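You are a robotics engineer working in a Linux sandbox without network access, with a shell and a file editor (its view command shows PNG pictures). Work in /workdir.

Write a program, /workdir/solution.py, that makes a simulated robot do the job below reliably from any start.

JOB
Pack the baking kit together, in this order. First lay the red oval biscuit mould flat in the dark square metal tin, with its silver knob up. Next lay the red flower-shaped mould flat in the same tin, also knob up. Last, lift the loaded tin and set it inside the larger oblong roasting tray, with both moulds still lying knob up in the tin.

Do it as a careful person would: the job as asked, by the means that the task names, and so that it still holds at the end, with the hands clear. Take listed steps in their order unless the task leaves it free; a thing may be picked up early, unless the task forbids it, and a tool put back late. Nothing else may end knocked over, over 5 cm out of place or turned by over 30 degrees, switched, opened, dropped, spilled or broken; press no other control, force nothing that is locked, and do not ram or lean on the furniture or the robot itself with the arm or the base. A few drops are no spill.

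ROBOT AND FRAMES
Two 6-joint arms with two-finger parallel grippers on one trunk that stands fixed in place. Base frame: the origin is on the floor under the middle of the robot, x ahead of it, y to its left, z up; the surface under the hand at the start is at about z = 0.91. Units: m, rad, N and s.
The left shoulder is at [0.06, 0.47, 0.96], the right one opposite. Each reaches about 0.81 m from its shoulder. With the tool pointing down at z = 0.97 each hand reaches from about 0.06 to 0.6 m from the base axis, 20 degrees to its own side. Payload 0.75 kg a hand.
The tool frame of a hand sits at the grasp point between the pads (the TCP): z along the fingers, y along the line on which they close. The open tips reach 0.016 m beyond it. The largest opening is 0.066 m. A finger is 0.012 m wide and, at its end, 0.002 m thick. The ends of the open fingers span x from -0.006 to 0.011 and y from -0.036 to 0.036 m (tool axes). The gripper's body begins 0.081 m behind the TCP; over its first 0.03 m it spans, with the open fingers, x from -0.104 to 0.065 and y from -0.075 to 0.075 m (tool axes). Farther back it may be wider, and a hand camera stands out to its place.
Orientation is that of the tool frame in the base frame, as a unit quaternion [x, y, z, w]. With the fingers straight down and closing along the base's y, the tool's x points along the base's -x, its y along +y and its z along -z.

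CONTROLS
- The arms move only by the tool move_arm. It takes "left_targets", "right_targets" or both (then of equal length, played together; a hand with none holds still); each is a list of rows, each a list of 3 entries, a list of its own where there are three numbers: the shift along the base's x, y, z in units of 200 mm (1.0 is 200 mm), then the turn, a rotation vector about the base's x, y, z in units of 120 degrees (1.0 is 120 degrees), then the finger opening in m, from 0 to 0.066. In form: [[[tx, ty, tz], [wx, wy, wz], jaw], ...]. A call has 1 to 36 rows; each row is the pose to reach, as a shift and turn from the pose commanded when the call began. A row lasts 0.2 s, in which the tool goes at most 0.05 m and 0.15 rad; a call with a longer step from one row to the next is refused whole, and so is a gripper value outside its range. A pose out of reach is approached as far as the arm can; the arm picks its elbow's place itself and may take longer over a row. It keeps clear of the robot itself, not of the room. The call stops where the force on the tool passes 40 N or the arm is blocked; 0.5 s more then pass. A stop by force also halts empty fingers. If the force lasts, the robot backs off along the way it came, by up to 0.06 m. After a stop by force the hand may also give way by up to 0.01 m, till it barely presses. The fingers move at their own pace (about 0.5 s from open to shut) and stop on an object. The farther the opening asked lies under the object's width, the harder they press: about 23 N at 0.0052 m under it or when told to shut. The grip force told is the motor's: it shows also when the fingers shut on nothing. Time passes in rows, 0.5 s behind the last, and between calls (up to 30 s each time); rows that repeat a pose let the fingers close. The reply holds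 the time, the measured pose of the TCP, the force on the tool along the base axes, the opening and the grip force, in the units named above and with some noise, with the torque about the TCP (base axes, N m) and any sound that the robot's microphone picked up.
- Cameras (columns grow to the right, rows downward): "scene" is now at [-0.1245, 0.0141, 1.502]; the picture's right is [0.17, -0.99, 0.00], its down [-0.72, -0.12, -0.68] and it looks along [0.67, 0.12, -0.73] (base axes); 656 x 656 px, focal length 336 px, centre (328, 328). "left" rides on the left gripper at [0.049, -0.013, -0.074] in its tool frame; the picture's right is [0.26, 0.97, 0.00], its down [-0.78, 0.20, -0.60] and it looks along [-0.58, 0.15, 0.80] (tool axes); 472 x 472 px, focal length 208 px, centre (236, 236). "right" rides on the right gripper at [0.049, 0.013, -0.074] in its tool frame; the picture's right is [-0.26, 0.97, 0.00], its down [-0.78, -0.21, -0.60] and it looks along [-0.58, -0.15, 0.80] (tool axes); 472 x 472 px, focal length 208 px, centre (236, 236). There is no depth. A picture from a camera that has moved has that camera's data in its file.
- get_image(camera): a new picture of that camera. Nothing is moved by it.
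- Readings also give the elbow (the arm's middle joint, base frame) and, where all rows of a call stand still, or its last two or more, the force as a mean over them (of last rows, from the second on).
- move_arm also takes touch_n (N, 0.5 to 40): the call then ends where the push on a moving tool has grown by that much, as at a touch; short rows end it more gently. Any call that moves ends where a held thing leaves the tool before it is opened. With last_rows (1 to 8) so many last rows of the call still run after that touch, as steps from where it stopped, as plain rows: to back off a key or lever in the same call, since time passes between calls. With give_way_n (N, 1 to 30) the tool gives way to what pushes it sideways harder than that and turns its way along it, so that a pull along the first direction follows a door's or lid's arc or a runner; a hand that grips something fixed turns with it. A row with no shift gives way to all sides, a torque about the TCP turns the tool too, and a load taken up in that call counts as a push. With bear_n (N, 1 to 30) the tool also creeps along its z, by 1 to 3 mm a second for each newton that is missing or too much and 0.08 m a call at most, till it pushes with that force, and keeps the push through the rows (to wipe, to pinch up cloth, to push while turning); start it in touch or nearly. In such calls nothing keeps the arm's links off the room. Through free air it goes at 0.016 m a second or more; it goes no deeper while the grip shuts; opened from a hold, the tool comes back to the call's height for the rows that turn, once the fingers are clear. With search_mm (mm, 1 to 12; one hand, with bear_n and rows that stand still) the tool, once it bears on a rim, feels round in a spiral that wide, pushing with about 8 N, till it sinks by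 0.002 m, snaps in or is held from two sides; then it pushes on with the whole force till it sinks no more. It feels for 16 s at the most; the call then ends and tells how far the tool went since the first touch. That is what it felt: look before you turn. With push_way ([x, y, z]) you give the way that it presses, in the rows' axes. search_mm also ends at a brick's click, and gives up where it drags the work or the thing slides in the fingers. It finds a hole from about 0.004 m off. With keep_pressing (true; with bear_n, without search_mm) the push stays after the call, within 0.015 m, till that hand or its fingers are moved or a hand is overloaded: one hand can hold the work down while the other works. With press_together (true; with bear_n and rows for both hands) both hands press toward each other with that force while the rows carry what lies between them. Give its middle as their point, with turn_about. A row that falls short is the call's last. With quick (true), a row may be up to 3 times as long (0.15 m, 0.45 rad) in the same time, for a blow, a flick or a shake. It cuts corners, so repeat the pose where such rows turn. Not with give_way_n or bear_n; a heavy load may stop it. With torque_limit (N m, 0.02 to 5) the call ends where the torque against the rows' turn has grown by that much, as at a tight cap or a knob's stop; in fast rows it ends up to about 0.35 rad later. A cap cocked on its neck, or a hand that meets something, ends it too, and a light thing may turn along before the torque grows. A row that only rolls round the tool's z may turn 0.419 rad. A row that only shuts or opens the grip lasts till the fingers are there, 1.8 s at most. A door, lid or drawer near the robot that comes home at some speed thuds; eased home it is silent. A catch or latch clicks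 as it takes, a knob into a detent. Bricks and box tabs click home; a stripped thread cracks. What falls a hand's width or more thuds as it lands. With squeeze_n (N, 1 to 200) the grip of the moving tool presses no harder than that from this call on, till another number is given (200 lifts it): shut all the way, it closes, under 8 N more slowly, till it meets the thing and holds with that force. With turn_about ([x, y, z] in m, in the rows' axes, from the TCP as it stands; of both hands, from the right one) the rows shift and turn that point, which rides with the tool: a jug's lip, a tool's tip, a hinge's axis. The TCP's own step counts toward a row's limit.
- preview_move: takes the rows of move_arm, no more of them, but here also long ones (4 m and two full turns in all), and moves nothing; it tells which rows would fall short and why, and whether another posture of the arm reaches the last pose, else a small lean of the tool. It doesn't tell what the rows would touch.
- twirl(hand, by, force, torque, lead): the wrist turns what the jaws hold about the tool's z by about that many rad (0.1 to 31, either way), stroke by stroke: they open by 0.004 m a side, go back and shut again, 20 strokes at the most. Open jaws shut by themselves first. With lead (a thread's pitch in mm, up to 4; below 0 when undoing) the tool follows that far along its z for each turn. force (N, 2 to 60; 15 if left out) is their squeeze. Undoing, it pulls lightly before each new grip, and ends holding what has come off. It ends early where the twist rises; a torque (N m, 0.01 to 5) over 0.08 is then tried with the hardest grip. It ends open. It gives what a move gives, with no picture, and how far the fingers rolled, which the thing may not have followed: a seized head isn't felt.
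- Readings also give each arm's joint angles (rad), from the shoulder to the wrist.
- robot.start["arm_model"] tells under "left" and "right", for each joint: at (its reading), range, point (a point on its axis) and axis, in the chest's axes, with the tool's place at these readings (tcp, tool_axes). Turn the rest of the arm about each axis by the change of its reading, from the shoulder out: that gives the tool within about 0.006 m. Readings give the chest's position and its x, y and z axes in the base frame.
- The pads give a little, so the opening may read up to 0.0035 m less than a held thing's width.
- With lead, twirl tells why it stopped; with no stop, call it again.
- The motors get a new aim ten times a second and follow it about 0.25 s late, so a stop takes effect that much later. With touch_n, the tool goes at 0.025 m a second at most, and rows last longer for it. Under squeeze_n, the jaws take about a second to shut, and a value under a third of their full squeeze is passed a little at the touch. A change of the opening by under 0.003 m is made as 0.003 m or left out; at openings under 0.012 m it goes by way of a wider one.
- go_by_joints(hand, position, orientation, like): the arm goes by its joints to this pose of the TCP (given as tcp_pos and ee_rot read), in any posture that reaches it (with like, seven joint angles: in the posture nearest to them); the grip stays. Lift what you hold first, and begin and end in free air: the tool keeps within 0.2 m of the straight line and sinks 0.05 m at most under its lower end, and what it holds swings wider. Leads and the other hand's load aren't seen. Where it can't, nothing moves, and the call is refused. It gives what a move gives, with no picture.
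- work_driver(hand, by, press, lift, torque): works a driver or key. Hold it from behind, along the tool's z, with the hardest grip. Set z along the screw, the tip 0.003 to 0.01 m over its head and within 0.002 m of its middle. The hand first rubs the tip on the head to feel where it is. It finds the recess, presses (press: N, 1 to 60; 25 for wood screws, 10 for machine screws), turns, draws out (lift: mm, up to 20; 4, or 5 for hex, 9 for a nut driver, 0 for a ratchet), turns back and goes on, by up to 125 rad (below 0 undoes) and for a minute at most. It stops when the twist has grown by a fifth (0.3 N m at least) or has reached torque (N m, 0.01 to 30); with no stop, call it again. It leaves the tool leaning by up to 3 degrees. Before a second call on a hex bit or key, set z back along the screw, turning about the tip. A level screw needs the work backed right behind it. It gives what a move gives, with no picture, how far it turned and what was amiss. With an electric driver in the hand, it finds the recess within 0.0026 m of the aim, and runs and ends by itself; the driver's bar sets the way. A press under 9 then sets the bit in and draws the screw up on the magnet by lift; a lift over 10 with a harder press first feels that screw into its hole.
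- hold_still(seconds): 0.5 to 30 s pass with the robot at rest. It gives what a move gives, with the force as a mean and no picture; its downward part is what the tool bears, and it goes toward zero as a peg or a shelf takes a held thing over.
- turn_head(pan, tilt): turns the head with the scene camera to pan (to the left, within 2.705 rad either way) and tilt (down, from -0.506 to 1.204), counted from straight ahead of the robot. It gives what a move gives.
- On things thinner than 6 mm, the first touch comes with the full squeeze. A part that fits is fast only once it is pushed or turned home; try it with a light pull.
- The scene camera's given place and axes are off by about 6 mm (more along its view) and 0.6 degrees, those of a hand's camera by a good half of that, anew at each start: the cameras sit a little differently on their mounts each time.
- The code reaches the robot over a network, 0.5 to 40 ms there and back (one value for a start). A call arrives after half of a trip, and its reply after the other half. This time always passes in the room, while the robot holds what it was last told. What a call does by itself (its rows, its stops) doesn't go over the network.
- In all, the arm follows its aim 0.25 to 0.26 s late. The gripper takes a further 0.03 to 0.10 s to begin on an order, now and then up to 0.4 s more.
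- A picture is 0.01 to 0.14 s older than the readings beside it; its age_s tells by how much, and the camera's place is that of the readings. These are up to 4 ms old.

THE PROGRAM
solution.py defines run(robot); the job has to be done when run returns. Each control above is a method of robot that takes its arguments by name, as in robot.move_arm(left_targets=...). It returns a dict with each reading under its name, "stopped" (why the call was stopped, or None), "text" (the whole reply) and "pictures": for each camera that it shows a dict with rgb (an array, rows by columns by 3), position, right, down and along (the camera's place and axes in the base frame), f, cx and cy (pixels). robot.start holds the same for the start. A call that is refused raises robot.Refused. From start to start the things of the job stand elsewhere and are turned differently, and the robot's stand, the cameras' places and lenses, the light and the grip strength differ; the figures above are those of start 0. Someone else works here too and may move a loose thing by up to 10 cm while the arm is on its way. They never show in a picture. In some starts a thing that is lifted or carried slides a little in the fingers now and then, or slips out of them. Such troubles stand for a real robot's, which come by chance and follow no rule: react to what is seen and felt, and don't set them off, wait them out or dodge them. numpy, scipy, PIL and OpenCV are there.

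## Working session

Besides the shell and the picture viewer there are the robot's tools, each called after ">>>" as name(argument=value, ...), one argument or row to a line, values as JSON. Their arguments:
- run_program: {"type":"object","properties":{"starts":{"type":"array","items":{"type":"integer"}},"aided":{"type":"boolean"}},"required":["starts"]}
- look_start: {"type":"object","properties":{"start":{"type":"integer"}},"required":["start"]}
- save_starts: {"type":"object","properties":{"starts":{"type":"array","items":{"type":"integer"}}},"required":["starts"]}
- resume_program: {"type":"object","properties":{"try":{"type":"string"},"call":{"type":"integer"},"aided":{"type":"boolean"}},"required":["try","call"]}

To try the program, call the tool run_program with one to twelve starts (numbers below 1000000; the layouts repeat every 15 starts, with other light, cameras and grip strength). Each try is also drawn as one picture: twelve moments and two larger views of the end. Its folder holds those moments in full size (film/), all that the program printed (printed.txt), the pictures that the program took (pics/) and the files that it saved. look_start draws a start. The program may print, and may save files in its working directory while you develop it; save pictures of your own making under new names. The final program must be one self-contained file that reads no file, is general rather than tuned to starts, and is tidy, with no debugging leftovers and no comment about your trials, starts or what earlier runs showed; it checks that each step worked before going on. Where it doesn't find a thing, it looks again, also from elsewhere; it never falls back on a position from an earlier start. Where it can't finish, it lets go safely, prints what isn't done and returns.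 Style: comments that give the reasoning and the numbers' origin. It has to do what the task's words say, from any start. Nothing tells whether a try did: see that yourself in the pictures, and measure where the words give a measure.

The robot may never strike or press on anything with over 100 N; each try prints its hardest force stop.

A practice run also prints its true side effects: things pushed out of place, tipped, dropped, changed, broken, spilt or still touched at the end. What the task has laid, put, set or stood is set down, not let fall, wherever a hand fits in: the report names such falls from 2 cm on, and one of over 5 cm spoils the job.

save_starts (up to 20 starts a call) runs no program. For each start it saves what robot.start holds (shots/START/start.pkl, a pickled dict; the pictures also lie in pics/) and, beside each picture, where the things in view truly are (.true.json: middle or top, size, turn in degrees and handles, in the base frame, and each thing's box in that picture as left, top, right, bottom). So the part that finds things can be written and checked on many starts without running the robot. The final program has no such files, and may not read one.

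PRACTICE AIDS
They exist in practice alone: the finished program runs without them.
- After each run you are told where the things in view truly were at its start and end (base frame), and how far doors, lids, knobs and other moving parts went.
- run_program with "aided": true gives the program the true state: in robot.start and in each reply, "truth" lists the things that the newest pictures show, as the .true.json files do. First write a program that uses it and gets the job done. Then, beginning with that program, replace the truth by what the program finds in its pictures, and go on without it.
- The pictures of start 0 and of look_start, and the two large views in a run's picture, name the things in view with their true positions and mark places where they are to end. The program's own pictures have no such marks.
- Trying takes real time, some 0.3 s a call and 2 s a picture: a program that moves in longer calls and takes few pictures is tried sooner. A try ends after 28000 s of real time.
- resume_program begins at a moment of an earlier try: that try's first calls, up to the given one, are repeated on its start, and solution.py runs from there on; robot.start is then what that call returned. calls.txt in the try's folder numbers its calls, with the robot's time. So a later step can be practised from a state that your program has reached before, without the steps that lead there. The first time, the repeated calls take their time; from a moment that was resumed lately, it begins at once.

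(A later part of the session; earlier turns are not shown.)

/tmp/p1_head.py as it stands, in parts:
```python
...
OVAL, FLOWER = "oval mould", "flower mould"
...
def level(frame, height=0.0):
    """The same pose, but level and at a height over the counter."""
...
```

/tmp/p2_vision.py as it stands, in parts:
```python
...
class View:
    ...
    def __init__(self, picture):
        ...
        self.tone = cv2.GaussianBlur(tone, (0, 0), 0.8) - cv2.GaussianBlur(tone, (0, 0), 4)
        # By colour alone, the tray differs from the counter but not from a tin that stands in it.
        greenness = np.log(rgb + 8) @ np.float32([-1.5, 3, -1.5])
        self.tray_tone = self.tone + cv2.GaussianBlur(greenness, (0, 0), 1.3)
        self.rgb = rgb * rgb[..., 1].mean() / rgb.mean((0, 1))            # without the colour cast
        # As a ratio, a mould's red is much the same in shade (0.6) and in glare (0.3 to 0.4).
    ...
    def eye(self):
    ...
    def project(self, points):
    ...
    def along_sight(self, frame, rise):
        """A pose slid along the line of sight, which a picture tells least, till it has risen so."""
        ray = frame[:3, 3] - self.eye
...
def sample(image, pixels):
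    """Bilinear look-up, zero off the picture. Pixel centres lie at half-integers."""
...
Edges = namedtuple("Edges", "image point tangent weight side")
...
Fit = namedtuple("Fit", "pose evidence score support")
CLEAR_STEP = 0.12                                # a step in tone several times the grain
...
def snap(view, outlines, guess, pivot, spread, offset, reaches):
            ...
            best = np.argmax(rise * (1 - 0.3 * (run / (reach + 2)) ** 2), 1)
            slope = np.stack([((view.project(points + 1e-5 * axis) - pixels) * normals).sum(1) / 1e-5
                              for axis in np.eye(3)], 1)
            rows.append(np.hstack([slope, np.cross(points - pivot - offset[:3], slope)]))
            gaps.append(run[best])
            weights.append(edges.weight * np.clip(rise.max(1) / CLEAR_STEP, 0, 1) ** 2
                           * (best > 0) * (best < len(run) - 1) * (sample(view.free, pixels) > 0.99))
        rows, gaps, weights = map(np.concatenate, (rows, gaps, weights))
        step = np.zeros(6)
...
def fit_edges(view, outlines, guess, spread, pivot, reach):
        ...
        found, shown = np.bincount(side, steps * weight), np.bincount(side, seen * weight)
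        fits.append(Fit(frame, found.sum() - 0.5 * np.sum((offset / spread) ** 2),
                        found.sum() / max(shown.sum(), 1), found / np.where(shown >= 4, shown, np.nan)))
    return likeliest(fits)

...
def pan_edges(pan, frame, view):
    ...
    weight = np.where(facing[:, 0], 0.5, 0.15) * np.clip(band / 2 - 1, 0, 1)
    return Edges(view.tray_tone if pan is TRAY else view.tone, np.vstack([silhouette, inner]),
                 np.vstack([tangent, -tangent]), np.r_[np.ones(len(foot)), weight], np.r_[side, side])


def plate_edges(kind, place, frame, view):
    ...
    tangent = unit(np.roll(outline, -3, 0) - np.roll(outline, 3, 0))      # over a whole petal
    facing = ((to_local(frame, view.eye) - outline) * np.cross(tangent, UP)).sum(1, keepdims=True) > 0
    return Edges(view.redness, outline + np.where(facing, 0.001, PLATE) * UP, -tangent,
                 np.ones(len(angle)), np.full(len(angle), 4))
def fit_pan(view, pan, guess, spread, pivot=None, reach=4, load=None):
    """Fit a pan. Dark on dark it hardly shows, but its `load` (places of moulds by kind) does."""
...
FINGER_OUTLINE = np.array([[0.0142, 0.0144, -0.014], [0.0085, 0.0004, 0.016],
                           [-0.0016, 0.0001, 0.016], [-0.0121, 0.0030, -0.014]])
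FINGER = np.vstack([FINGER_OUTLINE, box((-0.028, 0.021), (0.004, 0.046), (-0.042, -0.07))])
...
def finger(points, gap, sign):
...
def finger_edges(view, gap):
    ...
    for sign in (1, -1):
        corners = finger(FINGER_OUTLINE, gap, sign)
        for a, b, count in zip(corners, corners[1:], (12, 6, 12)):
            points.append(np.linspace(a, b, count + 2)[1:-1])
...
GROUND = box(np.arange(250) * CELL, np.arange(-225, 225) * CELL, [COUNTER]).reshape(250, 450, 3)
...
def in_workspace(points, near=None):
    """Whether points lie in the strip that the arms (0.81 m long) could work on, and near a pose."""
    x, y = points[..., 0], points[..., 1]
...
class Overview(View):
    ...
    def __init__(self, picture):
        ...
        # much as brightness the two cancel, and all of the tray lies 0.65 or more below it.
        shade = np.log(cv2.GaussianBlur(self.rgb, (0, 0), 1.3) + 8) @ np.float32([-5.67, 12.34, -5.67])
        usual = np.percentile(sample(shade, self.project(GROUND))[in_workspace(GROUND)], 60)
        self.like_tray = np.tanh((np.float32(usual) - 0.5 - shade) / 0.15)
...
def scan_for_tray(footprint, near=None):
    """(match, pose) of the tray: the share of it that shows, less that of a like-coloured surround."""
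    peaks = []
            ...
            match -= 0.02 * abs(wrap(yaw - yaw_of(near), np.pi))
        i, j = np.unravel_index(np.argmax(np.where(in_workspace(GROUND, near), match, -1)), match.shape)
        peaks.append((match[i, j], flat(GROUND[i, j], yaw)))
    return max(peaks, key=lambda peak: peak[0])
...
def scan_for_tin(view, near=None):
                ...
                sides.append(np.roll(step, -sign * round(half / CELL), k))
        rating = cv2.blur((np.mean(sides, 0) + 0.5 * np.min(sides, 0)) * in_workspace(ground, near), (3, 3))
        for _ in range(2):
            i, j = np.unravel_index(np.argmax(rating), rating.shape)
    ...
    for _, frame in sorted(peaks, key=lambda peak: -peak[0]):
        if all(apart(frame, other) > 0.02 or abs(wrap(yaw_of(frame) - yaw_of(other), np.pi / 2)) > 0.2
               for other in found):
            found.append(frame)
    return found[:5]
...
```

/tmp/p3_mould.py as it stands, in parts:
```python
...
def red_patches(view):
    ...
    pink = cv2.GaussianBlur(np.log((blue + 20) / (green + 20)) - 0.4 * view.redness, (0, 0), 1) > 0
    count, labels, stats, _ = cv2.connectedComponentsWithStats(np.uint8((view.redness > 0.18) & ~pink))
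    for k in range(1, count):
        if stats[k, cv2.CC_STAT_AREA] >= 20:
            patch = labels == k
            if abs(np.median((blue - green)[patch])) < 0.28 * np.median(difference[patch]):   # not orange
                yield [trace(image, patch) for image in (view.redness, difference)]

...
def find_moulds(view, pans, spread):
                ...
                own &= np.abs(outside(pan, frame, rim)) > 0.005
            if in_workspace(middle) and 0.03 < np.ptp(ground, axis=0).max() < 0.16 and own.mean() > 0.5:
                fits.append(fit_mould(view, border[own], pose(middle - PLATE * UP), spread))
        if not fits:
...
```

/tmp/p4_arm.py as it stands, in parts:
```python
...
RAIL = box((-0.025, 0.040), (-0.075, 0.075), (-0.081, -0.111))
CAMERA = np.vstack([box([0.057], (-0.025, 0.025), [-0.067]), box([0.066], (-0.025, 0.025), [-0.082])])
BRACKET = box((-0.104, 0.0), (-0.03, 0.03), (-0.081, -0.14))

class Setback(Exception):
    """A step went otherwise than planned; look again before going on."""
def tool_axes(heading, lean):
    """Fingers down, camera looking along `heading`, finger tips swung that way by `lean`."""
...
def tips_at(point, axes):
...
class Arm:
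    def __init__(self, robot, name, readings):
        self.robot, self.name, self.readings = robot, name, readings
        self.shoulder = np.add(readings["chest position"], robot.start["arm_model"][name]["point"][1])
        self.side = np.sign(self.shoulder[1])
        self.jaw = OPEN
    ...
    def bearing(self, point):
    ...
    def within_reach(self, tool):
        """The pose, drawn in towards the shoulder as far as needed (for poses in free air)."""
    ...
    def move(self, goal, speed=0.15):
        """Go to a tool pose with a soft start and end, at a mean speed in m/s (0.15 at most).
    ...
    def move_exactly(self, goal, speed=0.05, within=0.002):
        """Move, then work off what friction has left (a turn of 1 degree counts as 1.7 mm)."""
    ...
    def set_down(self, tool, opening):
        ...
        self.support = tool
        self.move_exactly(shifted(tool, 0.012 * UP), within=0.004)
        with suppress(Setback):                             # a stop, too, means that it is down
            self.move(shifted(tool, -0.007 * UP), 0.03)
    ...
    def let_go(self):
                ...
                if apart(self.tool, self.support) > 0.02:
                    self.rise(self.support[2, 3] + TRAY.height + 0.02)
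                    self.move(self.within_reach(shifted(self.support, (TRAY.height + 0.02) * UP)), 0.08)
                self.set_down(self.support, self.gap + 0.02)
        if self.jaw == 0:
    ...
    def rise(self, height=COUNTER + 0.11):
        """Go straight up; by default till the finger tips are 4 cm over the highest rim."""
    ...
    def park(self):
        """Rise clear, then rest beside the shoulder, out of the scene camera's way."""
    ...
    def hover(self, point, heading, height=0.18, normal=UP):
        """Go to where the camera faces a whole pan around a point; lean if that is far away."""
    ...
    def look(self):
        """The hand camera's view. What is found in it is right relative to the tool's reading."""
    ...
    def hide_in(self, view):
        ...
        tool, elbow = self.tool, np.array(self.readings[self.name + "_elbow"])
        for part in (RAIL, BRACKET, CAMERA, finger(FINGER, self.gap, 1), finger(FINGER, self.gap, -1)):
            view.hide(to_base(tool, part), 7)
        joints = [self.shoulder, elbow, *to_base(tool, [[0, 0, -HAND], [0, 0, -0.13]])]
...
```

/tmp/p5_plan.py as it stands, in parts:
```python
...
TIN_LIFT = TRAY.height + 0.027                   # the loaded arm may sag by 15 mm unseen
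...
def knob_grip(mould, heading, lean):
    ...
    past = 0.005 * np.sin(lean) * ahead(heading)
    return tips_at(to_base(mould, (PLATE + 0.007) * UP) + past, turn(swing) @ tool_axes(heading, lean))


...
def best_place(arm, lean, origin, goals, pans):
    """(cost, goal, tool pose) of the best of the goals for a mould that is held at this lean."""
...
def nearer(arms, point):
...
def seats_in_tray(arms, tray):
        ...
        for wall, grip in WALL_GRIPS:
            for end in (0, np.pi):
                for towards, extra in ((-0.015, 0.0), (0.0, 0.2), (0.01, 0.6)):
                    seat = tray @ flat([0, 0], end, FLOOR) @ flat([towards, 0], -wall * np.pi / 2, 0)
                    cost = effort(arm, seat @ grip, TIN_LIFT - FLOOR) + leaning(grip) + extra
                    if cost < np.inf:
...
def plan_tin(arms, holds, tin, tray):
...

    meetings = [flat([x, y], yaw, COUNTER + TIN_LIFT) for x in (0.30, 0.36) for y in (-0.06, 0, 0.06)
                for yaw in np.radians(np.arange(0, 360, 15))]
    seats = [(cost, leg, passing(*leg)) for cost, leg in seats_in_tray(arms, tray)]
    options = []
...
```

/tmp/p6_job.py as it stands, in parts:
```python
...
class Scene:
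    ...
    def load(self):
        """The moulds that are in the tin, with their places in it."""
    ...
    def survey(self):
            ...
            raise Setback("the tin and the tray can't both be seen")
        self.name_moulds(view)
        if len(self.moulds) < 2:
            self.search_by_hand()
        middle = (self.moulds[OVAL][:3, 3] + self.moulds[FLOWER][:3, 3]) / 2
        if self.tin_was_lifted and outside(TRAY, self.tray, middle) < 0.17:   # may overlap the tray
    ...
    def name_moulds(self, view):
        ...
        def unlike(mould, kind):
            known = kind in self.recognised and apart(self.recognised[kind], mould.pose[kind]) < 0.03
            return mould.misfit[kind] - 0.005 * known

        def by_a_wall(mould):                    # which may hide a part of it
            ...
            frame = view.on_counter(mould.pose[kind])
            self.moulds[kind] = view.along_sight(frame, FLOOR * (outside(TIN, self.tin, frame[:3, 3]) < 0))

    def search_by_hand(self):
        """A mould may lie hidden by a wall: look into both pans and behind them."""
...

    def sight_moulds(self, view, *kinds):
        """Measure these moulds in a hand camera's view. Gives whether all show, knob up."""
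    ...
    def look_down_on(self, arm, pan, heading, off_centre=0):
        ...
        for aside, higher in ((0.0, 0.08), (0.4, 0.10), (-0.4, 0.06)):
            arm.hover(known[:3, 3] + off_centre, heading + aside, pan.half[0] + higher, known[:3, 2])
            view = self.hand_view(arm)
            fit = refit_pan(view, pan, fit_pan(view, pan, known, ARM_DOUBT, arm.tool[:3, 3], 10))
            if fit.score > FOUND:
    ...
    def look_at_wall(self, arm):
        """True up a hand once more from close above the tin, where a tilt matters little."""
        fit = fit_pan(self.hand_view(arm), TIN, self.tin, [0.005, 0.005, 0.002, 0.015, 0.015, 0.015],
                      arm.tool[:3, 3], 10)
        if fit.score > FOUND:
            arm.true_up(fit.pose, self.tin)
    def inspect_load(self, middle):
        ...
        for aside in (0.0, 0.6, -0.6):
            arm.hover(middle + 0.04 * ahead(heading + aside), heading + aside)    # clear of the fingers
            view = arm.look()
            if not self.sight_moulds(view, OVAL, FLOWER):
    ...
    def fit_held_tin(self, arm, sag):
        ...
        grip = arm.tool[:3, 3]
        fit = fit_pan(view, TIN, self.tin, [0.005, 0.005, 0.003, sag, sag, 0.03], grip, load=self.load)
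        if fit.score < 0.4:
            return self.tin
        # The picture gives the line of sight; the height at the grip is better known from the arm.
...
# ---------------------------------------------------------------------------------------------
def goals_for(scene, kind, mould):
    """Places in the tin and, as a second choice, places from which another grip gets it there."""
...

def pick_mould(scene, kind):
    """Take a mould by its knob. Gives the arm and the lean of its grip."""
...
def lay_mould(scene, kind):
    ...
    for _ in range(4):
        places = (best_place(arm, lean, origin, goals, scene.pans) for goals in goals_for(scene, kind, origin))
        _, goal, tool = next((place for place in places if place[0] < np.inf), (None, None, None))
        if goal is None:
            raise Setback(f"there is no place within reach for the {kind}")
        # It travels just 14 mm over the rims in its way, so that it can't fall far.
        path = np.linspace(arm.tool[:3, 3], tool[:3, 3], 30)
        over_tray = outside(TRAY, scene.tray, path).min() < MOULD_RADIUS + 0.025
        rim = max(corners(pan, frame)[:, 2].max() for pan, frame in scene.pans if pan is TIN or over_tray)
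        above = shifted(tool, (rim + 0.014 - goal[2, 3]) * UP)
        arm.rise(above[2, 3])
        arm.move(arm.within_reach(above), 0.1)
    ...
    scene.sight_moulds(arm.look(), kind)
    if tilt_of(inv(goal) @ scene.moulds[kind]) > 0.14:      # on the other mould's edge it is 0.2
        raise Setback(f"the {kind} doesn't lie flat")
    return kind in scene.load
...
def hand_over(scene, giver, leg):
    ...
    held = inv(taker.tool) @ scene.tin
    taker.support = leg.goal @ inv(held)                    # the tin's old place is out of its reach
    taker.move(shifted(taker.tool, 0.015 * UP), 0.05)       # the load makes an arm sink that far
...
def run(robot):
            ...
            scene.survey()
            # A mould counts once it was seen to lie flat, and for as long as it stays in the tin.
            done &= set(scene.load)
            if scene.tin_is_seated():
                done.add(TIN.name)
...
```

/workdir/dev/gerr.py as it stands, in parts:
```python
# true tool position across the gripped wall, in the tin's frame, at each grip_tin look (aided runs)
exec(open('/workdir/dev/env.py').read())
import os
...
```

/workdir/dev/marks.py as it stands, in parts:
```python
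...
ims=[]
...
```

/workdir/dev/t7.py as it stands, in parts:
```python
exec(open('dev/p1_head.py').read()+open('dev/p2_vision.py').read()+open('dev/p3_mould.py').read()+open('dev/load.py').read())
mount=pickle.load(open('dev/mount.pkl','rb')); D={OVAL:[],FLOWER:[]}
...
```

```bash
cd /workdir/dev; cat > /tmp/tidy.py <<'E'
import sys; sys.path.insert(0,'/workdir/dev')
from ed import sub,cut
sub('p2_vision.py',
('''        """A pose slid along the line of sight, which a picture tells least, till it has risen so."""''',
 '''        """A pose slid along the line of sight, of which a picture tells least, to gain `rise`."""'''),
('''        # By colour alone, the tray differs from the counter but not from a tin that stands in it.
''','''        # The tray's outline is rated by colour too, so that the edges of a tin that stands in
        # it, which are grey on grey, don't pass for its own.
'''),
('''        self.rgb = rgb * rgb[..., 1].mean() / rgb.mean((0, 1))            # without the colour cast''',
 '''        self.rgb = rgb * rgb[..., 1].mean() / rgb.mean((0, 1))          # without the colour cast'''),
('''            slope = np.stack([((view.project(points + 1e-5 * axis) - pixels) * normals).sum(1) / 1e-5
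                              for axis in np.eye(3)], 1)
''','''            slope = np.stack([((view.project(points + 1e-5 * axis) - pixels) * normals).sum(1)
                              for axis in np.eye(3)], 1) / 1e-5
'''),
('''            weights.append(edges.weight * np.clip(rise.max(1) / CLEAR_STEP, 0, 1) ** 2
                           * (best > 0) * (best < len(run) - 1) * (sample(view.free, pixels) > 0.99))
''','''            valid = (best > 0) & (best < len(run) - 1) & (sample(view.free, pixels) > 0.99)
            weights.append(edges.weight * np.clip(rise.max(1) / CLEAR_STEP, 0, 1) ** 2 * valid)
'''),
('''        fits.append(Fit(frame, found.sum() - 0.5 * np.sum((offset / spread) ** 2),
                        found.sum() / max(shown.sum(), 1), found / np.where(shown >= 4, shown, np.nan)))
''','''        fits.append(Fit(frame, evidence=found.sum() - 0.5 * np.sum((offset / spread) ** 2),
                        score=found.sum() / max(shown.sum(), 1),
                        support=found / np.where(shown >= 4, shown, np.nan)))
'''),
('''    return Edges(view.tray_tone if pan is TRAY else view.tone, np.vstack([silhouette, inner]),
                 np.vstack([tangent, -tangent]), np.r_[np.ones(len(foot)), weight], np.r_[side, side])
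''','''    return Edges(view.tray_tone if pan is TRAY else view.tone,
                 np.vstack([silhouette, inner]), np.vstack([tangent, -tangent]),
                 np.r_[np.ones(len(foot)), weight], np.r_[side, side])
'''),
('''    facing = ((to_local(frame, view.eye) - outline) * np.cross(tangent, UP)).sum(1, keepdims=True) > 0
''','''    normal = np.cross(tangent, UP)
    facing = ((to_local(frame, view.eye) - outline) * normal).sum(1, keepdims=True) > 0
'''),
('''        corners = finger(FINGER_OUTLINE, gap, sign)
        for a, b, count in zip(corners, corners[1:], (12, 6, 12)):''',
 '''        outline = finger(FINGER_OUTLINE, gap, sign)
        for a, b, count in zip(outline, outline[1:], (12, 6, 12)):'''),
('''    """Whether points lie in the strip that the arms (0.81 m long) could work on, and near a pose."""''',
 '''    """Whether points lie in the strip that the 0.81 m long arms could work on, and near a pose."""'''),
('''        shade = np.log(cv2.GaussianBlur(self.rgb, (0, 0), 1.3) + 8) @ np.float32([-5.67, 12.34, -5.67])
''','''        smooth = cv2.GaussianBlur(self.rgb, (0, 0), 1.3)
        shade = np.log(smooth + 8) @ np.float32([-5.67, 12.34, -5.67])
'''),
('''    """(match, pose) of the tray: the share of it that shows, less that of a like-coloured surround."""''',
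 '''    """The tray's best (match, pose): the share of it in its colour, less that of its surround."""'''),
('''        i, j = np.unravel_index(np.argmax(np.where(in_workspace(GROUND, near), match, -1)), match.shape)
''','''        match[~in_workspace(GROUND, near)] = -1
        i, j = np.unravel_index(np.argmax(match), match.shape)
'''),
('''        rating = cv2.blur((np.mean(sides, 0) + 0.5 * np.min(sides, 0)) * in_workspace(ground, near), (3, 3))
''','''        rating = np.mean(sides, 0) + 0.5 * np.min(sides, 0)     # other things have two or three
        rating = cv2.blur(rating * in_workspace(ground, near), (3, 3))
'''),
('''        if all(apart(frame, other) > 0.02 or abs(wrap(yaw_of(frame) - yaw_of(other), np.pi / 2)) > 0.2
               for other in found):
''','''        if all(apart(frame, other) > 0.02
               or abs(wrap(yaw_of(frame) - yaw_of(other), np.pi / 2)) > 0.2 for other in found):
'''),
)
sub('p2_vision.py',('0.5 * np.min(sides, 0)     # other things have two or three','0.5 * np.min(sides, 0)     # all four walls have to show'))
sub('p3_mould.py',
('''    count, labels, stats, _ = cv2.connectedComponentsWithStats(np.uint8((view.redness > 0.18) & ~pink))
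''','''    mask = np.uint8((view.redness > 0.18) & ~pink)           # half of a mould's redness in glare
    count, labels, stats, _ = cv2.connectedComponentsWithStats(mask)
'''),
('''            if abs(np.median((blue - green)[patch])) < 0.28 * np.median(difference[patch]):   # not orange
''','''            # Plain red has as much blue as green in it, which orange and purple things don't.
            if abs(np.median((blue - green)[patch])) < 0.28 * np.median(difference[patch]):
'''),
('''            if in_workspace(middle) and 0.03 < np.ptp(ground, axis=0).max() < 0.16 and own.mean() > 0.5:
''','''            size = np.ptp(ground, axis=0).max()
            if in_workspace(middle) and 0.03 < size < 0.16 and own.mean() > 0.5:
'''),
)
sub('p4_arm.py',
('''CAMERA = np.vstack([box([0.057], (-0.025, 0.025), [-0.067]), box([0.066], (-0.025, 0.025), [-0.082])])''',
 '''CAMERA = np.vstack([box([0.057], (-0.025, 0.025), [-0.067]),
                    box([0.066], (-0.025, 0.025), [-0.082])])'''),
('''        self.shoulder = np.add(readings["chest position"], robot.start["arm_model"][name]["point"][1])
''','''        joints = robot.start["arm_model"][name]["point"]
        self.shoulder = np.add(readings["chest position"], joints[1])
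'''),
('''                    self.rise(self.support[2, 3] + TRAY.height + 0.02)
                    self.move(self.within_reach(shifted(self.support, (TRAY.height + 0.02) * UP)), 0.08)
''','''                    above = shifted(self.support, (TRAY.height + 0.02) * UP)
                    self.rise(above[2, 3])
                    self.move(self.within_reach(above), 0.08)
'''),
('''        for part in (RAIL, BRACKET, CAMERA, finger(FINGER, self.gap, 1), finger(FINGER, self.gap, -1)):
''','''        fingers = [finger(FINGER, self.gap, sign) for sign in (1, -1)]
        for part in (RAIL, BRACKET, CAMERA, *fingers):
'''),
('''        self.move_exactly(shifted(tool, 0.012 * UP), within=0.004)
        with suppress''','''        if self.tool[2, 3] > tool[2, 3] + 0.025:            # a long way down ends too inexactly
            self.move_exactly(shifted(tool, 0.012 * UP), within=0.004)
        with suppress'''),
)
sub('p5_plan.py',
('''    return tips_at(to_base(mould, (PLATE + 0.007) * UP) + past, turn(swing) @ tool_axes(heading, lean))''',
 '''    return tips_at(to_base(mould, (PLATE + 0.007) * UP) + past,
                   turn(swing) @ tool_axes(heading, lean))'''),
('''            for end in (0, np.pi):
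                for towards, extra in ((-0.015, 0.0), (0.0, 0.2), (0.01, 0.6)):
                    seat = tray @ flat([0, 0], end, FLOOR) @ flat([towards, 0], -wall * np.pi / 2, 0)
''','''            for end in (tray @ flat([0, 0], 0, FLOOR), tray @ flat([0, 0], np.pi, FLOOR)):
                for towards, extra in ((-0.015, 0.0), (0.0, 0.2), (0.01, 0.6)):
                    seat = end @ flat([towards, 0], -wall * np.pi / 2, 0)
'''),
('''    meetings = [flat([x, y], yaw, COUNTER + TIN_LIFT) for x in (0.30, 0.36) for y in (-0.06, 0, 0.06)
                for yaw in np.radians(np.arange(0, 360, 15))]
''','''    # The two hands' ranges overlap only here, before the middle of the robot.
    meetings = [flat([x, y], yaw, COUNTER + TIN_LIFT) for x in (0.30, 0.36)
                for y in (-0.06, 0, 0.06) for yaw in np.radians(np.arange(0, 360, 15))]
'''),
)
sub('p6_job.py',
('''            known = kind in self.recognised and apart(self.recognised[kind], mould.pose[kind]) < 0.03
            return mould.misfit[kind] - 0.005 * known
''','''            last = self.recognised.get(kind)     # a close look outweighs any misfit from afar
            known = last is not None and apart(last, mould.pose[kind]) < 0.03
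            return mould.misfit[kind] - 0.005 * known
'''),
('''            self.moulds[kind] = view.along_sight(frame, FLOOR * (outside(TIN, self.tin, frame[:3, 3]) < 0))
''','''            in_tin = outside(TIN, self.tin, frame[:3, 3]) < 0
            self.moulds[kind] = view.along_sight(frame, FLOOR * in_tin)
'''),
('''            arm.hover(known[:3, 3] + off_centre, heading + aside, pan.half[0] + higher, known[:3, 2])
''','''            arm.hover(known[:3, 3] + off_centre, heading + aside, pan.half[0] + higher,
                      normal=known[:3, 2])
'''),
('''        fit = fit_pan(self.hand_view(arm), TIN, self.tin, [0.005, 0.005, 0.002, 0.015, 0.015, 0.015],
                      arm.tool[:3, 3], 10)
''','''        doubt = [0.005, 0.005, 0.002, 0.015, 0.015, 0.015]  # a third of that before the first look
        fit = fit_pan(self.hand_view(arm), TIN, self.tin, doubt, arm.tool[:3, 3], 10)
'''),
('''            arm.hover(middle + 0.04 * ahead(heading + aside), heading + aside)    # clear of the fingers
''','''            # A little past the moulds, so that the fingers don't hide them.
            arm.hover(middle + 0.04 * ahead(heading + aside), heading + aside)
'''),
('''        fit = fit_pan(view, TIN, self.tin, [0.005, 0.005, 0.003, sag, sag, 0.03], grip, load=self.load)
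        if fit.score < 0.4:
''','''        doubt = [0.005, 0.005, 0.003, sag, sag, 0.03]
        fit = fit_pan(view, TIN, self.tin, doubt, grip, load=self.load)
        if fit.score < 0.4:                      # too faint over the tray: go by the arm alone
'''),
('''        places = (best_place(arm, lean, origin, goals, scene.pans) for goals in goals_for(scene, kind, origin))
        _, goal, tool = next((place for place in places if place[0] < np.inf), (None, None, None))
        if goal is None:
            raise Setback(f"there is no place within reach for the {kind}")
''','''        goal, tool = plan_place(scene, kind, origin, arm, lean)
'''),
('''def pick_mould(scene, kind):''','''def plan_place(scene, kind, origin, arm, lean):
    for goals in goals_for(scene, kind, origin):
        cost, goal, tool = best_place(arm, lean, origin, goals, scene.pans)
        if cost < np.inf:
            return goal, tool
    raise Setback(f"there is no place within reach for the {kind}")


def pick_mould(scene, kind):'''),
('''        rim = max(corners(pan, frame)[:, 2].max() for pan, frame in scene.pans if pan is TIN or over_tray)
''','''        rim = max(corners(pan, frame)[:, 2].max()
                  for pan, frame in scene.pans if pan is TIN or over_tray)
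'''),
('''    taker.support = leg.goal @ inv(held)                    # the tin's old place is out of its reach''',
 '''    taker.support = leg.goal @ inv(held)                    # the old place is out of its reach'''),
('''    if tilt_of(inv(goal) @ scene.moulds[kind]) > 0.14:      # on the other mould's edge it is 0.2
''','''    if not lies_flat(inv(goal) @ scene.moulds[kind]):
'''),
('''def goals_for(scene, kind, mould):''','''def lies_flat(place):
    """On the other mould's edge a mould would slope by 0.2 or more; a fit may be off by 0.1."""
    return tilt_of(place) < 0.15


def goals_for(scene, kind, mould):'''),
('''            # A mould counts once it was seen to lie flat, and for as long as it stays in the tin.
            done &= set(scene.load)
''','''            # A mould counts once it was laid, and for as long as it stays flat in the tin.
            done &= {kind for kind, place in scene.load.items() if lies_flat(place)}
'''),
)
E
python /tmp/tidy.py && cat > build.sh <<'E'
#!/bin/bash
cd /workdir
python - <<'P'
import glob
open('solution.py','w').write('\n\n\n'.join(open(f).read().strip('\n') for f in sorted(glob.glob('dev/p[1-9]_*.py')))+'\n')
P
[ "$1" = final ] || cat dev/wrap.py >> solution.py
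[ "$1" = inject ] && cat dev/${2:-inject}.py >> solution.py
python -m py_compile solution.py && wc -l solution.py
E
./build.sh final; cd ..; awk 'length>100{print FNR": "$0}' solution.py; python - <<'E'
import ast,re,collections
s=open('/workdir/solution.py').read(); t=ast.parse(s)
names=collections.Counter(n.id for n in ast.walk(t) if isinstance(n,ast.Name) and isinstance(n.ctx,ast.Load))
attrs=collections.Counter(n.attr for n in ast.walk(t) if isinstance(n,ast.Attribute) and isinstance(n.ctx,ast.Load))
for n in ast.walk(t):
    if isinstance(n,(ast.FunctionDef,ast.ClassDef)) and not names[n.name] and not attrs[n.name]: print('unused def',n.name)
    if isinstance(n,ast.Name) and isinstance(n.ctx,ast.Store) and not names[n.id] and n.id!='_': print('unused name',n.id,n.lineno)
    if isinstance(n,ast.Attribute) and isinstance(n.ctx,ast.Store) and not attrs[n.attr]: print('unused attr',n.attr,n.lineno)
    if isinstance(n,ast.FunctionDef):
        used={m.id for m in ast.walk(n) if isinstance(m,ast.Name) and isinstance(m.ctx,ast.Load)}
        for a in n.args.args:
            if a.arg not in used: print('unused arg',n.name,a.arg)
        for m in ast.walk(n):
            if isinstance(m,ast.Name) and isinstance(m.ctx,ast.Store) and m.id not in used and m.id!='_': print('unused local',n.name,m.id)
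E
```

```text
1504 solution.py
```

```bash
cd /workdir/dev; cat > /tmp/t2.py <<'E'
import sys; sys.path.insert(0,'/workdir/dev')
from ed import sub,cut
sub('p4_arm.py',('# a long way down ends too inexactly','# from high up, first stop short of it'))
sub('p6_job.py',
('''        self.name_moulds(view)
        if len(self.moulds) < 2:
            self.search_by_hand()
''','''        self.name_moulds(view)
'''),
('''            self.moulds[kind] = view.along_sight(frame, FLOOR * in_tin)
''','''            self.moulds[kind] = view.along_sight(frame, FLOOR * in_tin)
        if not pair:
            self.search_by_hand([mould.pose[OVAL][:3, 3] for mould in found])
'''))
cut('p6_job.py','    def search_by_hand','    def sight_moulds','''    def search_by_hand(self, spots):
        """A mould may lie hidden by a wall: look at these spots, into the pans and behind them."""
        tin, tray = self.tin[:3, 3], self.tray[:3, 3]
        for spot in (*spots, tin, tray, tin + [0.17, 0, 0], tray + [0.2, 0, 0]):
            arm = nearer(self.arms, spot)
            arm.hover(spot, arm.bearing(spot))
            self.sight_moulds(arm.look(), OVAL, FLOWER)
            arm.park()
            if len(self.moulds) == 2:
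                # The hand wasn't trued up, so the heights and tilts mean little.
                self.moulds = {kind: level(mould) for kind, mould in self.moulds.items()}
                return
        raise Setback("the moulds aren't both seen knob up")

''')
E
python /tmp/t2.py; cat > hideone.py <<'E'

# test only: the scene camera never reports the flower mould, so the hand search has to find it
_fm=find_moulds
def find_moulds(view,*a,**k):
    ms=_fm(view,*a,**k)
    if isinstance(view,Overview) and ms:
        ms.sort(key=lambda m:m.misfit[FLOWER]); ms=ms[1:]
    return ms
E
./build.sh inject hideone
```

```text
1577 solution.py
```

>>> run_program(
  starts=[200,202,2],
  aided=true,
)

```text
start 200: the program ran to its end; ended at 251 s after 158 calls; force stops 0; side effects: none; picture: runs/018_start200/film.png
truly, at the start (base frame, m): oval biscuit mould middle [0.543, -0.116, 0.925], turned -106.0 degrees; brownie tray top [0.364, -0.268, 0.914], turned 23.0 degrees; flower biscuit mould middle [0.555, -0.224, 0.925], turned 4.0 degrees; brownie tray middle [0.364, -0.268, 0.93], turned 23.0 degrees; roasting tray top [0.421, 0.105, 0.914], turned -90.0 degrees; gate key middle [0.705, 0.336, 0.911], turned -125.0 degrees; bin liner roll middle [0.676, -0.229, 0.938], turned -122.0 degrees; shed key middle [0.731, 0.409, 0.911], turned -70.0 degrees; spray trigger middle [0.74, -0.33, 1.123], turned to -0.0 degrees (shut 0.0, open 22.0); kitchen spray bottle middle [0.74, -0.363, 1.044], turned -90.0 degrees; roasting tray middle [0.421, 0.105, 0.935], turned -90.0 degrees; small white bowl middle [0.72, 0.248, 0.933], turned -90.0 degrees; dog brush middle [0.8, 0.39, 0.935], turned -96.0 degrees
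truly, at the end (base frame, m): oval biscuit mould middle [0.461, 0.124, 0.933], turned -124.0 degrees; brownie tray top [0.427, 0.087, 0.918], turned 0.0 degrees; flower biscuit mould middle [0.395, 0.054, 0.933], turned -17.0 degrees; brownie tray middle [0.427, 0.087, 0.934], turned 0.0 degrees; roasting tray top [0.421, 0.105, 0.914], turned -90.0 degrees; window top drawer middle [0.452, -0.639, 0.768], slid to 0.0 (shut 0.0, open 0.42)
truly, parts that move: spray trigger turns from 0 (shut) to 22 (open) degrees: -0 at the start, -0 to -0 on the way, -0 at the end; window top drawer slides from 0 (shut) to 420 (open) mm: 0 at the start, 0 to 0 on the way, 0 at the end; extractor wall switch turns from -9 (shut) to 9 (open) degrees: -9 at the start, -9 to -9 on the way, -9 at the end; window second drawer slides from 0 (shut) to 420 (open) mm: 0 at the start, 0 to 0 on the way, 0 at the end
18 Setback: the oval mould has been moved.
36 Setback: the oval mould has been moved.
158 The kit is packed.

start 202: the program ran to its end; ended at 217 s after 130 calls; force stops 0; side effects: none; picture: runs/018_start202/film.png
truly, at the start (base frame, m): oval biscuit mould middle [0.541, -0.158, 0.925], turned -63.0 degrees; brownie tray top [0.342, -0.264, 0.914], turned -176.0 degrees; flower biscuit mould middle [0.523, -0.327, 0.925], turned -26.0 degrees; brownie tray middle [0.342, -0.264, 0.93], turned -176.0 degrees; roasting tray top [0.441, 0.063, 0.914], turned 19.0 degrees; gate key middle [0.705, 0.336, 0.911], turned -125.0 degrees; shed key middle [0.731, 0.409, 0.911], turned -70.0 degrees; roasting tray middle [0.441, 0.063, 0.935], turned 19.0 degrees; bin liner roll middle [0.676, -0.229, 0.938], turned -122.0 degrees; spray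 trigger middle [0.74, -0.33, 1.123], turned to -0.0 degrees (shut 0.0, open 22.0); small white bowl middle [0.72, 0.248, 0.933], turned -90.0 degrees; kitchen spray bottle middle [0.74, -0.363, 1.044], turned -90.0 degrees; dog brush middle [0.8, 0.39, 0.935], turned -96.0 degrees
truly, at the end (base frame, m): oval biscuit mould middle [0.482, 0.111, 0.933], turned -43.0 degrees; brownie tray top [0.435, 0.066, 0.918], turned -162.0 degrees; flower biscuit mould middle [0.446, 0.033, 0.933], turned 2.0 degrees; brownie tray middle [0.435, 0.066, 0.934], turned -162.0 degrees; roasting tray top [0.441, 0.063, 0.914], turned 19.0 degrees; window top drawer middle [0.452, -0.639, 0.768], slid to 0.0 (shut 0.0, open 0.42)
truly, parts that move: spray trigger turns from 0 (shut) to 22 (open) degrees: -0 at the start, -0 to -0 on the way, -0 at the end; window top drawer slides from 0 (shut) to 420 (open) mm: 0 at the start, 0 to 0 on the way, 0 at the end; extractor wall switch turns from -9 (shut) to 9 (open) degrees: -9 at the start, -9 to -9 on the way, -9 at the end; soap plunger slides from 0 (shut) to 14 (open) mm: -0 at the start, -0 to -0 on the way, -0 at the end; left cupboard right door turns from 0 (shut) to 100 (open) degrees: 0 at the start, 0 to 0 on the way, 0 at the end; back door socket right switch turns from -9 (shut) to 9 (open) degrees: -9 at the start, -9 to -9 on the way, -9 at the end; back door socket left switch turns from -9 (shut) to 9 (open) degrees: -9 at the start, -9 to -9 on the way, -9 at the end
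92 Setback: the right arm stopped: stopped in row 1 (right hand): the held thing left the tool; the commanded pose is now the measured one.
130 The kit is packed.

start 2: the program ran to its end; ended at 202 s after 135 calls; force stops 0; side effects: none; picture: runs/018_start2/film.png
truly, at the start (base frame, m): oval biscuit mould middle [0.598, -0.168, 0.925], turned 179.0 degrees; brownie tray top [0.388, -0.277, 0.914], turned -49.0 degrees; flower biscuit mould middle [0.653, -0.336, 0.925], turned 123.0 degrees; brownie tray middle [0.388, -0.277, 0.93], turned -49.0 degrees; roasting tray top [0.463, 0.165, 0.914], turned 148.0 degrees; roasting tray middle [0.463, 0.165, 0.935], turned 148.0 degrees
truly, at the end (base frame, m): oval biscuit mould middle [0.549, 0.165, 0.933], turned -166.0 degrees; brownie tray top [0.491, 0.16, 0.918], turned -32.0 degrees; flower biscuit mould middle [0.453, 0.148, 0.933], turned 162.0 degrees; brownie tray middle [0.491, 0.16, 0.934], turned -32.0 degrees; roasting tray top [0.463, 0.165, 0.914], turned 148.0 degrees; window top drawer middle [0.502, -0.589, 0.768], slid to 0.0 (shut 0.0, open 0.42)
truly, parts that move: window top drawer slides from 0 (shut) to 420 (open) mm: 0 at the start, 0 to 0 on the way, 0 at the end; spray trigger turns from 0 (shut) to 22 (open) degrees: -0 at the start, -0 to -0 on the way, -0 at the end; soap plunger slides from 0 (shut) to 14 (open) mm: -0 at the start, -0 to -0 on the way, -0 at the end; window second drawer slides from 0 (shut) to 420 (open) mm: 0 at the start, 0 to 0 on the way, 0 at the end; left cupboard left door turns from 0 (shut) to 100 (open) degrees: 0 at the start, 0 to 0 on the way, 0 at the end; extractor wall switch turns from -9 (shut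) to 9 (open) degrees: -9 at the start, -9 to -9 on the way, -9 at the end
135 The kit is packed.
```

```bash
cd /workdir; cat runs/017_start200/printed.txt; dev/show.sh 018_start200 8 56 170 | grep -v "fit tin 0.[0-5]\|up 0"
```

```text
12 Setback: a pan has been moved.
125 The kit is packed.
8 PIC right survey/name_moulds/search_by_hand/look
 mould o1.90 f0.35 up 1 at [558 -223 903] tilt 2.2 flow err [3 1 -7]
 mould o0.38 f1.73 up 1 at [545 -113 910] tilt 0.9 oval err [2 3 0]
9 t18 r survey/name_moulds/search_by_hand/park 17 by [-218 -429 46] [-2.8 10.9 -36.4] at [260 -587 1121] gap 66.1 F [-2  3 -9] 
10 t21 r lay_mould/pick_mould/ldo/hover 11 by [62 297 -31] [-0.9 -0.3 33.8] at [319 -295 1093] gap 66.1 F [-10  -9  -7] 
11 PIC right lay_mould/pick_mould/ldo/hand_view/look
 fit tin 0.98 [0.94 1.   1.   1.  ] at [365 -265 910] yaw 22 tilt 1.0 moved [6 0 0] [0.6 -0.7 -1.2] err [1 3 0] yaw -0.6
 fit tin 0.98 [0.94 1.   1.   1.  ] at [365 -265 910] yaw 22 tilt 1.1 moved [0 0 0] [0.1 -0.1 -0.0] err [1 3 0] yaw -0.6
12 t24 r lay_mould/pick_mould 9 by [202 161 -79] [19.6 -25.7 1.3] at [521 -135 1008] gap 44.1 F [-15 -12  -3] 
13 PIC right lay_mould/pick_mould/look
 mould o1.51 f0.30 up 1 at [552 -223 910] tilt 3.0 flow err [-3 1 0]
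 mould o0.41 f1.77 up 1 at [539 -114 911] tilt 3.6 oval err [-4 2 1]
14 t25 r lay_mould/pick_mould 2 by [21 19 -2] [-0.6 2.9 0.3] at [542 -113 1007] gap 44.1 F [-18 -13  -6] 
15 PIC scene lay_mould/pick_mould/follow_pans/overview
 fit tin 0.97 [1.   0.98 0.97 0.92] at [359 -265 910] yaw 24 tilt 0.0 moved [-1 0 0] [-0.0 -0.0 -0.0] err [-5 3 0] yaw 0.5
16 t28 r lay_mould/pick_mould/mx 4 by [0 -3 -39] [-0.5 0.5 -0.2] at [543 -113 974] gap 44.1 F [2 3 8] 
17 t29 r lay_mould/pick_mould/mx 2 by [-1 -3 -6] [-0.3 0.3 0.0] at [542 -115 967] gap 44.1 F [1 3 6] 
18 PIC right lay_mould/pick_mould/look
 mould o0.04 f0.48 up 1 at [466 -156 997] tilt 2.0 oval err [-77 -40 87]
 mould o0.35 f1.86 up 1 at [540 -114 911] tilt 3.2 oval err [-3 2 1]
PRINT Setback: the oval mould has been moved.
19 t30 r survey/park/rise/mx 4 by [0 0 51] [0.0 0.0 0.0] at [541 -115 1005] gap 44.1 F [-13  -9  -6] 
20 t31 r survey/park/rise/mx 2 by [1 1 14] [0.8 -1.2 -0.3] at [544 -115 1012] gap 44.1 F [-8 -5 -8] 
21 t32 r survey/park/rise/mx 2 by [-1 0 7] [0.4 -0.5 0.1] at [544 -115 1013] gap 44.1 F [11  8 -1] 
22 t36 r survey/park 19 by [-284 -476 107] [-10.2 27.0 -34.3] at [260 -589 1145] gap 44.1 F [-2  4 -9] 
24 PIC scene survey/overview
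 fit tray 0.86 [0.99 0.75 0.99 0.78] at [415 110 911] yaw 90 tilt 0.4 moved [-1 2 1] [0.1 -0.4 -0.0] err [-6 5 1] yaw -0.0
 fit tin 0.98 [0.99 0.98 0.97 0.96] at [358 -264 912] yaw 24 tilt 0.2 moved [-3 0 2] [0.0 -0.2 -0.4] err [-6 4 2] yaw 0.6
 fit tin 0.98 [1.   0.98 0.97 0.95] at [362 -267 907] yaw 24 tilt 0.7 moved [-15 34 -3] [-0.4 -0.6 -0.4] err [-2 1 -3] yaw 0.6
 fit tin 0.97 [0.99 1.   0.93 0.96] at [362 -266 908] yaw 25 tilt 0.7 moved [-33 -19 -2] [-0.1 -0.7 -5.3] err [-2 2 -2] yaw 1.7
 mould o2.00 f1.11 up 1 at [557 -222 908] tilt 1.1 flow err [2 2 -2]
 mould o0.68 f2.19 up 1 at [542 -112 910] tilt 0.3 oval err [-1 4 0]
25 t44 r survey/name_moulds/search_by_hand/hover 17 by [218 430 -68] [2.3 -8.8 36.6] at [477 -162 1075] gap 66.1 F [-20 -14 -12] 
26 PIC right survey/name_moulds/search_by_hand/look
 mould o1.95 f0.37 up 1 at [554 -221 907] tilt 2.6 flow err [-1 3 -3]
 mould o0.42 f1.69 up 1 at [544 -113 910] tilt 1.3 oval err [1 3 0]
27 t48 r survey/name_moulds/search_by_hand/park 17 by [-217 -428 45] [-2.9 11.0 -36.1] at [262 -589 1118] gap 66.1 F [ 0  0 -8] 
28 t51 r lay_mould/pick_mould/ldo/hover 11 by [60 298 -28] [-0.9 -0.4 33.9] at [318 -294 1094] gap 66.1 F [-10  -7  -8] 
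29 PIC right lay_mould/pick_mould/ldo/hand_view/look
 fit tin 0.97 [0.92 1.   1.   1.  ] at [365 -265 909] yaw 22 tilt 0.9 moved [6 0 -1] [0.5 -0.8 -1.4] err [1 3 -1] yaw -0.8
 fit tin 0.97 [0.92 1.   1.   1.  ] at [365 -265 909] yaw 22 tilt 1.0 moved [0 0 0] [0.1 -0.0 0.0] err [1 3 -1] yaw -0.7
30 t54 r lay_mould/pick_mould 10 by [203 162 -80] [19.5 -25.8 1.0] at [520 -133 1009] gap 44.1 F [-14 -12  -3] 
31 PIC right lay_mould/pick_mould/look
 mould o1.49 f0.27 up 1 at [552 -224 910] tilt 2.6 flow err [-3 0 0]
 mould o0.39 f1.74 up 1 at [539 -114 912] tilt 3.1 oval err [-4 2 2]
32 t55 r lay_mould/pick_mould 2 by [21 17 -3] [-0.4 2.7 0.3] at [540 -114 1007] gap 44.1 F [-19 -12  -7] 
33 PIC scene lay_mould/pick_mould/follow_pans/overview
 fit tin 0.97 [0.99 0.98 0.97 0.93] at [359 -265 910] yaw 24 tilt 0.0 moved [0 0 0] [-0.0 -0.0 -0.0] err [-5 3 0] yaw 0.6
34 t58 r lay_mould/pick_mould/mx 4 by [1 -2 -39] [-0.4 0.4 -0.2] at [543 -114 973] gap 44.1 F [0 0 4] 
35 t59 r lay_mould/pick_mould/mx 2 by [-2 -2 -5] [-0.2 0.3 -0.2] at [542 -115 966] gap 44.1 F [4 4 5] 
36 PIC right lay_mould/pick_mould/look
 mould o0.03 f0.49 up 1 at [468 -142 978] tilt 1.6 oval err [-75 -26 68]
 mould o0.35 f1.85 up 1 at [539 -115 911] tilt 3.8 oval err [-4 1 1]
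PRINT Setback: the oval mould has been moved.
37 t61 r survey/park/rise/mx 4 by [0 0 53] [0.0 0.0 0.0] at [541 -116 1003] gap 44.1 F [-10  -7  -8] 
38 t62 r survey/park/rise/mx 2 by [1 1 15] [0.9 -1.3 -0.1] at [543 -115 1011] gap 44.1 F [-6 -4 -8] 
39 t62 r survey/park/rise/mx 2 by [-1 0 7] [0.5 -0.6 0.3] at [544 -115 1013] gap 44.1 F [ 8  6 -4] 
40 t67 r survey/park 19 by [-284 -476 107] [-10.5 27.5 -33.7] at [257 -590 1150] gap 44.1 F [ -6   6 -11] 
42 PIC scene survey/overview
 fit tray 0.86 [0.99 0.7  0.99 0.83] at [415 110 911] yaw 90 tilt 0.4 moved [-1 2 1] [0.0 -0.4 -0.1] err [-6 5 1] yaw -0.1
 fit tin 0.98 [0.99 0.98 0.97 0.96] at [358 -264 911] yaw 24 tilt 0.1 moved [-3 0 1] [0.0 -0.1 -0.4] err [-6 4 1] yaw 0.6
 fit tin 0.98 [0.99 0.98 0.97 0.96] at [362 -267 907] yaw 24 tilt 0.6 moved [-16 34 -3] [-0.4 -0.5 -0.4] err [-2 1 -3] yaw 0.6
 fit tin 0.98 [0.99 1.   0.95 0.97] at [361 -265 908] yaw 25 tilt 0.6 moved [-33 -19 -2] [-0.0 -0.6 -5.4] err [-3 3 -2] yaw 1.6
 fit tin 0.97 [1.   0.97 0.97 0.96] at [361 -266 908] yaw 23 tilt 0.5 moved [-40 -18 -2] [-0.4 -0.4 4.8] err [-3 2 -2] yaw -0.2
 mould o1.97 f1.12 up 1 at [556 -221 908] tilt 1.0 flow err [1 3 -2]
 mould o0.70 f2.20 up 1 at [542 -112 910] tilt 0.3 oval err [-1 4 0]
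43 t74 r survey/name_moulds/search_by_hand/hover 17 by [220 431 -73] [2.0 -8.2 36.2] at [479 -162 1074] gap 66.1 F [-19 -15 -11] 
44 PIC right survey/name_moulds/search_by_hand/look
 mould o1.92 f0.34 up 1 at [558 -223 903] tilt 2.1 flow err [3 1 -7]
 mould o0.41 f1.73 up 1 at [544 -113 910] tilt 1.1 oval err [1 3 0]
45 t79 r survey/name_moulds/search_by_hand/park 17 by [-219 -428 46] [-3.0 10.6 -36.1] at [262 -589 1118] gap 66.1 F [ -2   2 -10] 
46 t82 r lay_mould/pick_mould/ldo/hover 11 by [60 299 -28] [-0.7 -0.5 33.7] at [319 -294 1094] gap 66.1 F [-9 -8 -8] 
47 PIC right lay_mould/pick_mould/ldo/hand_view/look
 fit tin 0.98 [0.96 1.   1.   1.  ] at [365 -265 910] yaw 22 tilt 0.9 moved [6 0 0] [0.7 -0.6 -1.3] err [1 3 0] yaw -0.7
 fit tin 0.98 [0.96 1.   1.   1.  ] at [365 -265 910] yaw 22 tilt 1.0 moved [0 0 0] [0.1 -0.0 -0.0] err [1 3 0] yaw -0.7
48 t84 r lay_mould/pick_mould 10 by [203 160 -79] [19.5 -25.5 1.3] at [519 -132 1010] gap 44.1 F [-15 -13  -4] 
49 PIC right lay_mould/pick_mould/look
 mould o1.55 f0.29 up 1 at [552 -223 909] tilt 2.6 flow err [-3 1 -1]
 mould o0.38 f1.75 up 1 at [539 -114 911] tilt 2.9 oval err [-4 2 1]
50 t86 r lay_mould/pick_mould 2 by [22 16 -4] [-0.2 2.3 0.2] at [542 -114 1006] gap 44.1 F [-19 -11  -6] 
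51 PIC scene lay_mould/pick_mould/follow_pans/overview
 fit tin 0.97 [0.99 0.97 0.97 0.93] at [359 -265 910] yaw 24 tilt 0.0 moved [0 0 0] [-0.0 -0.0 -0.0] err [-5 3 0] yaw 0.6
52 t88 r lay_mould/pick_mould/mx 4 by [0 -2 -38] [-0.3 0.3 -0.3] at [543 -115 972] gap 44.1 F [3 3 6] 
53 PIC right lay_mould/pick_mould/look
 mould o0.05 f0.05 up 1 at [466 -157 998] tilt 2.0 oval err [-77 -41 88]
 mould o0.38 f1.86 up 1 at [540 -114 910] tilt 2.4 oval err [-3 2 0]
54 t90 r lay_mould/pick_mould/grip 2 by [-1 -1 -17] [-0.4 0.2 -0.0] at [542 -117 955] gap 44.1 F [4 2 7] 
55 t91 r lay_mould/pick_mould/grip/mx 2 by [0 1 -10] [-0.0 -0.3 -0.1] at [544 -118 945] gap 44.1 F [4 1 6] 
56 t92 r lay_mould/pick_mould/grip/mx 2 by [-2 2 0] [0.3 -0.2 0.5] at [544 -117 941] gap 44.1 F [10  6  8] 
```

```bash
cd /workdir; python dev/marks.py runs/018_start200 18 36; python - <<'E'
import glob,re
n=0
for f in sorted(glob.glob('/workdir/runs/01[0-8]_*/debug.txt')):
    cur=''
    for k in open(f).read().split('\n'):
        if not k.startswith(' '): cur=k
        g=re.match(r'\s+mould o([\d.]+) f([\d.]+) up 1 at \[(.*?)\] tilt ([\d.]+) \w+ err \[(.*?)\]',k)
        if g and 'PIC scene' not in cur:
            a,b=sorted([float(g[1]),float(g[2])])
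            if a<min(1.2,.7*b):
                n+=1
                if max(abs(int(x)) for x in g[5].split())>24: print(f.split('/')[-2],cur[:60],k)
print(n)
E
```

```text
011_start5 15 PIC right lay_mould/pick_mould/look     mould o0.04 f0.48 up 1 at [465 -156 996] tilt 2.0 oval err [-78 -40 86]
012_start4 119 PIC left survey/inspect_load/look     mould o0.41 f1.65 up 1 at [438 130 917] tilt 3.5 oval err [28 -7 -1]
012_start4 119 PIC left survey/inspect_load/look     mould o1.42 f0.41 up 1 at [504 125 921] tilt 0.6 flow err [26 -6 3]
014_start15 14 PIC right lay_mould/pick_mould/look     mould o0.00 f0.46 up 1 at [488 -41 971] tilt 4.8 oval err [-92 -34 61]
014_start18 122 PIC right survey/inspect_load/look     mould o1.97 f0.39 up 1 at [413 -175 930] tilt 20.6 flow err [27 -9 7]
014_start18 122 PIC right survey/inspect_load/look     mould o0.51 f1.62 up 1 at [495 -165 939] tilt 20.9 oval err [27 -6 17]
014_start18 143 PIC right survey/inspect_load/look     mould o1.96 f0.39 up 1 at [416 -159 933] tilt 22.7 flow err [29 -10 10]
014_start18 143 PIC right survey/inspect_load/look     mould o0.56 f2.00 up 1 at [500 -154 941] tilt 21.1 oval err [31 -8 19]
014_start24 10 PIC right lay_mould/pick_mould/look     mould o0.32 f1.74 up 1 at [551 -172 911] tilt 2.9 oval err [-2 -25 1]
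014_start24 14 PIC right lay_mould/pick_mould/look     mould o0.35 f1.71 up 1 at [551 -172 912] tilt 2.8 oval err [-2 -25 2]
014_start24 36 PIC right lay_mould/pick_mould/look     mould o1.81 f0.33 up 1 at [544 -322 913] tilt 4.7 flow err [-3 -25 3]
014_start24 54 PIC right lay_mould/look     mould o0.30 f1.66 up 1 at [415 -250 916] tilt 2.7 oval err [0 -25 2]
016_start105 42 PIC right lay_mould/pick_mould/look     mould o0.01 f0.28 up 1 at [474 -243 984] tilt 1.7 oval err [66 -133 70]
018_start200 18 PIC right lay_mould/pick_mould/look     mould o0.04 f0.48 up 1 at [466 -156 997] tilt 2.0 oval err [-77 -40 87]
018_start200 36 PIC right lay_mould/pick_mould/look     mould o0.03 f0.49 up 1 at [468 -142 978] tilt 1.6 oval err [-75 -26 68]
608
```

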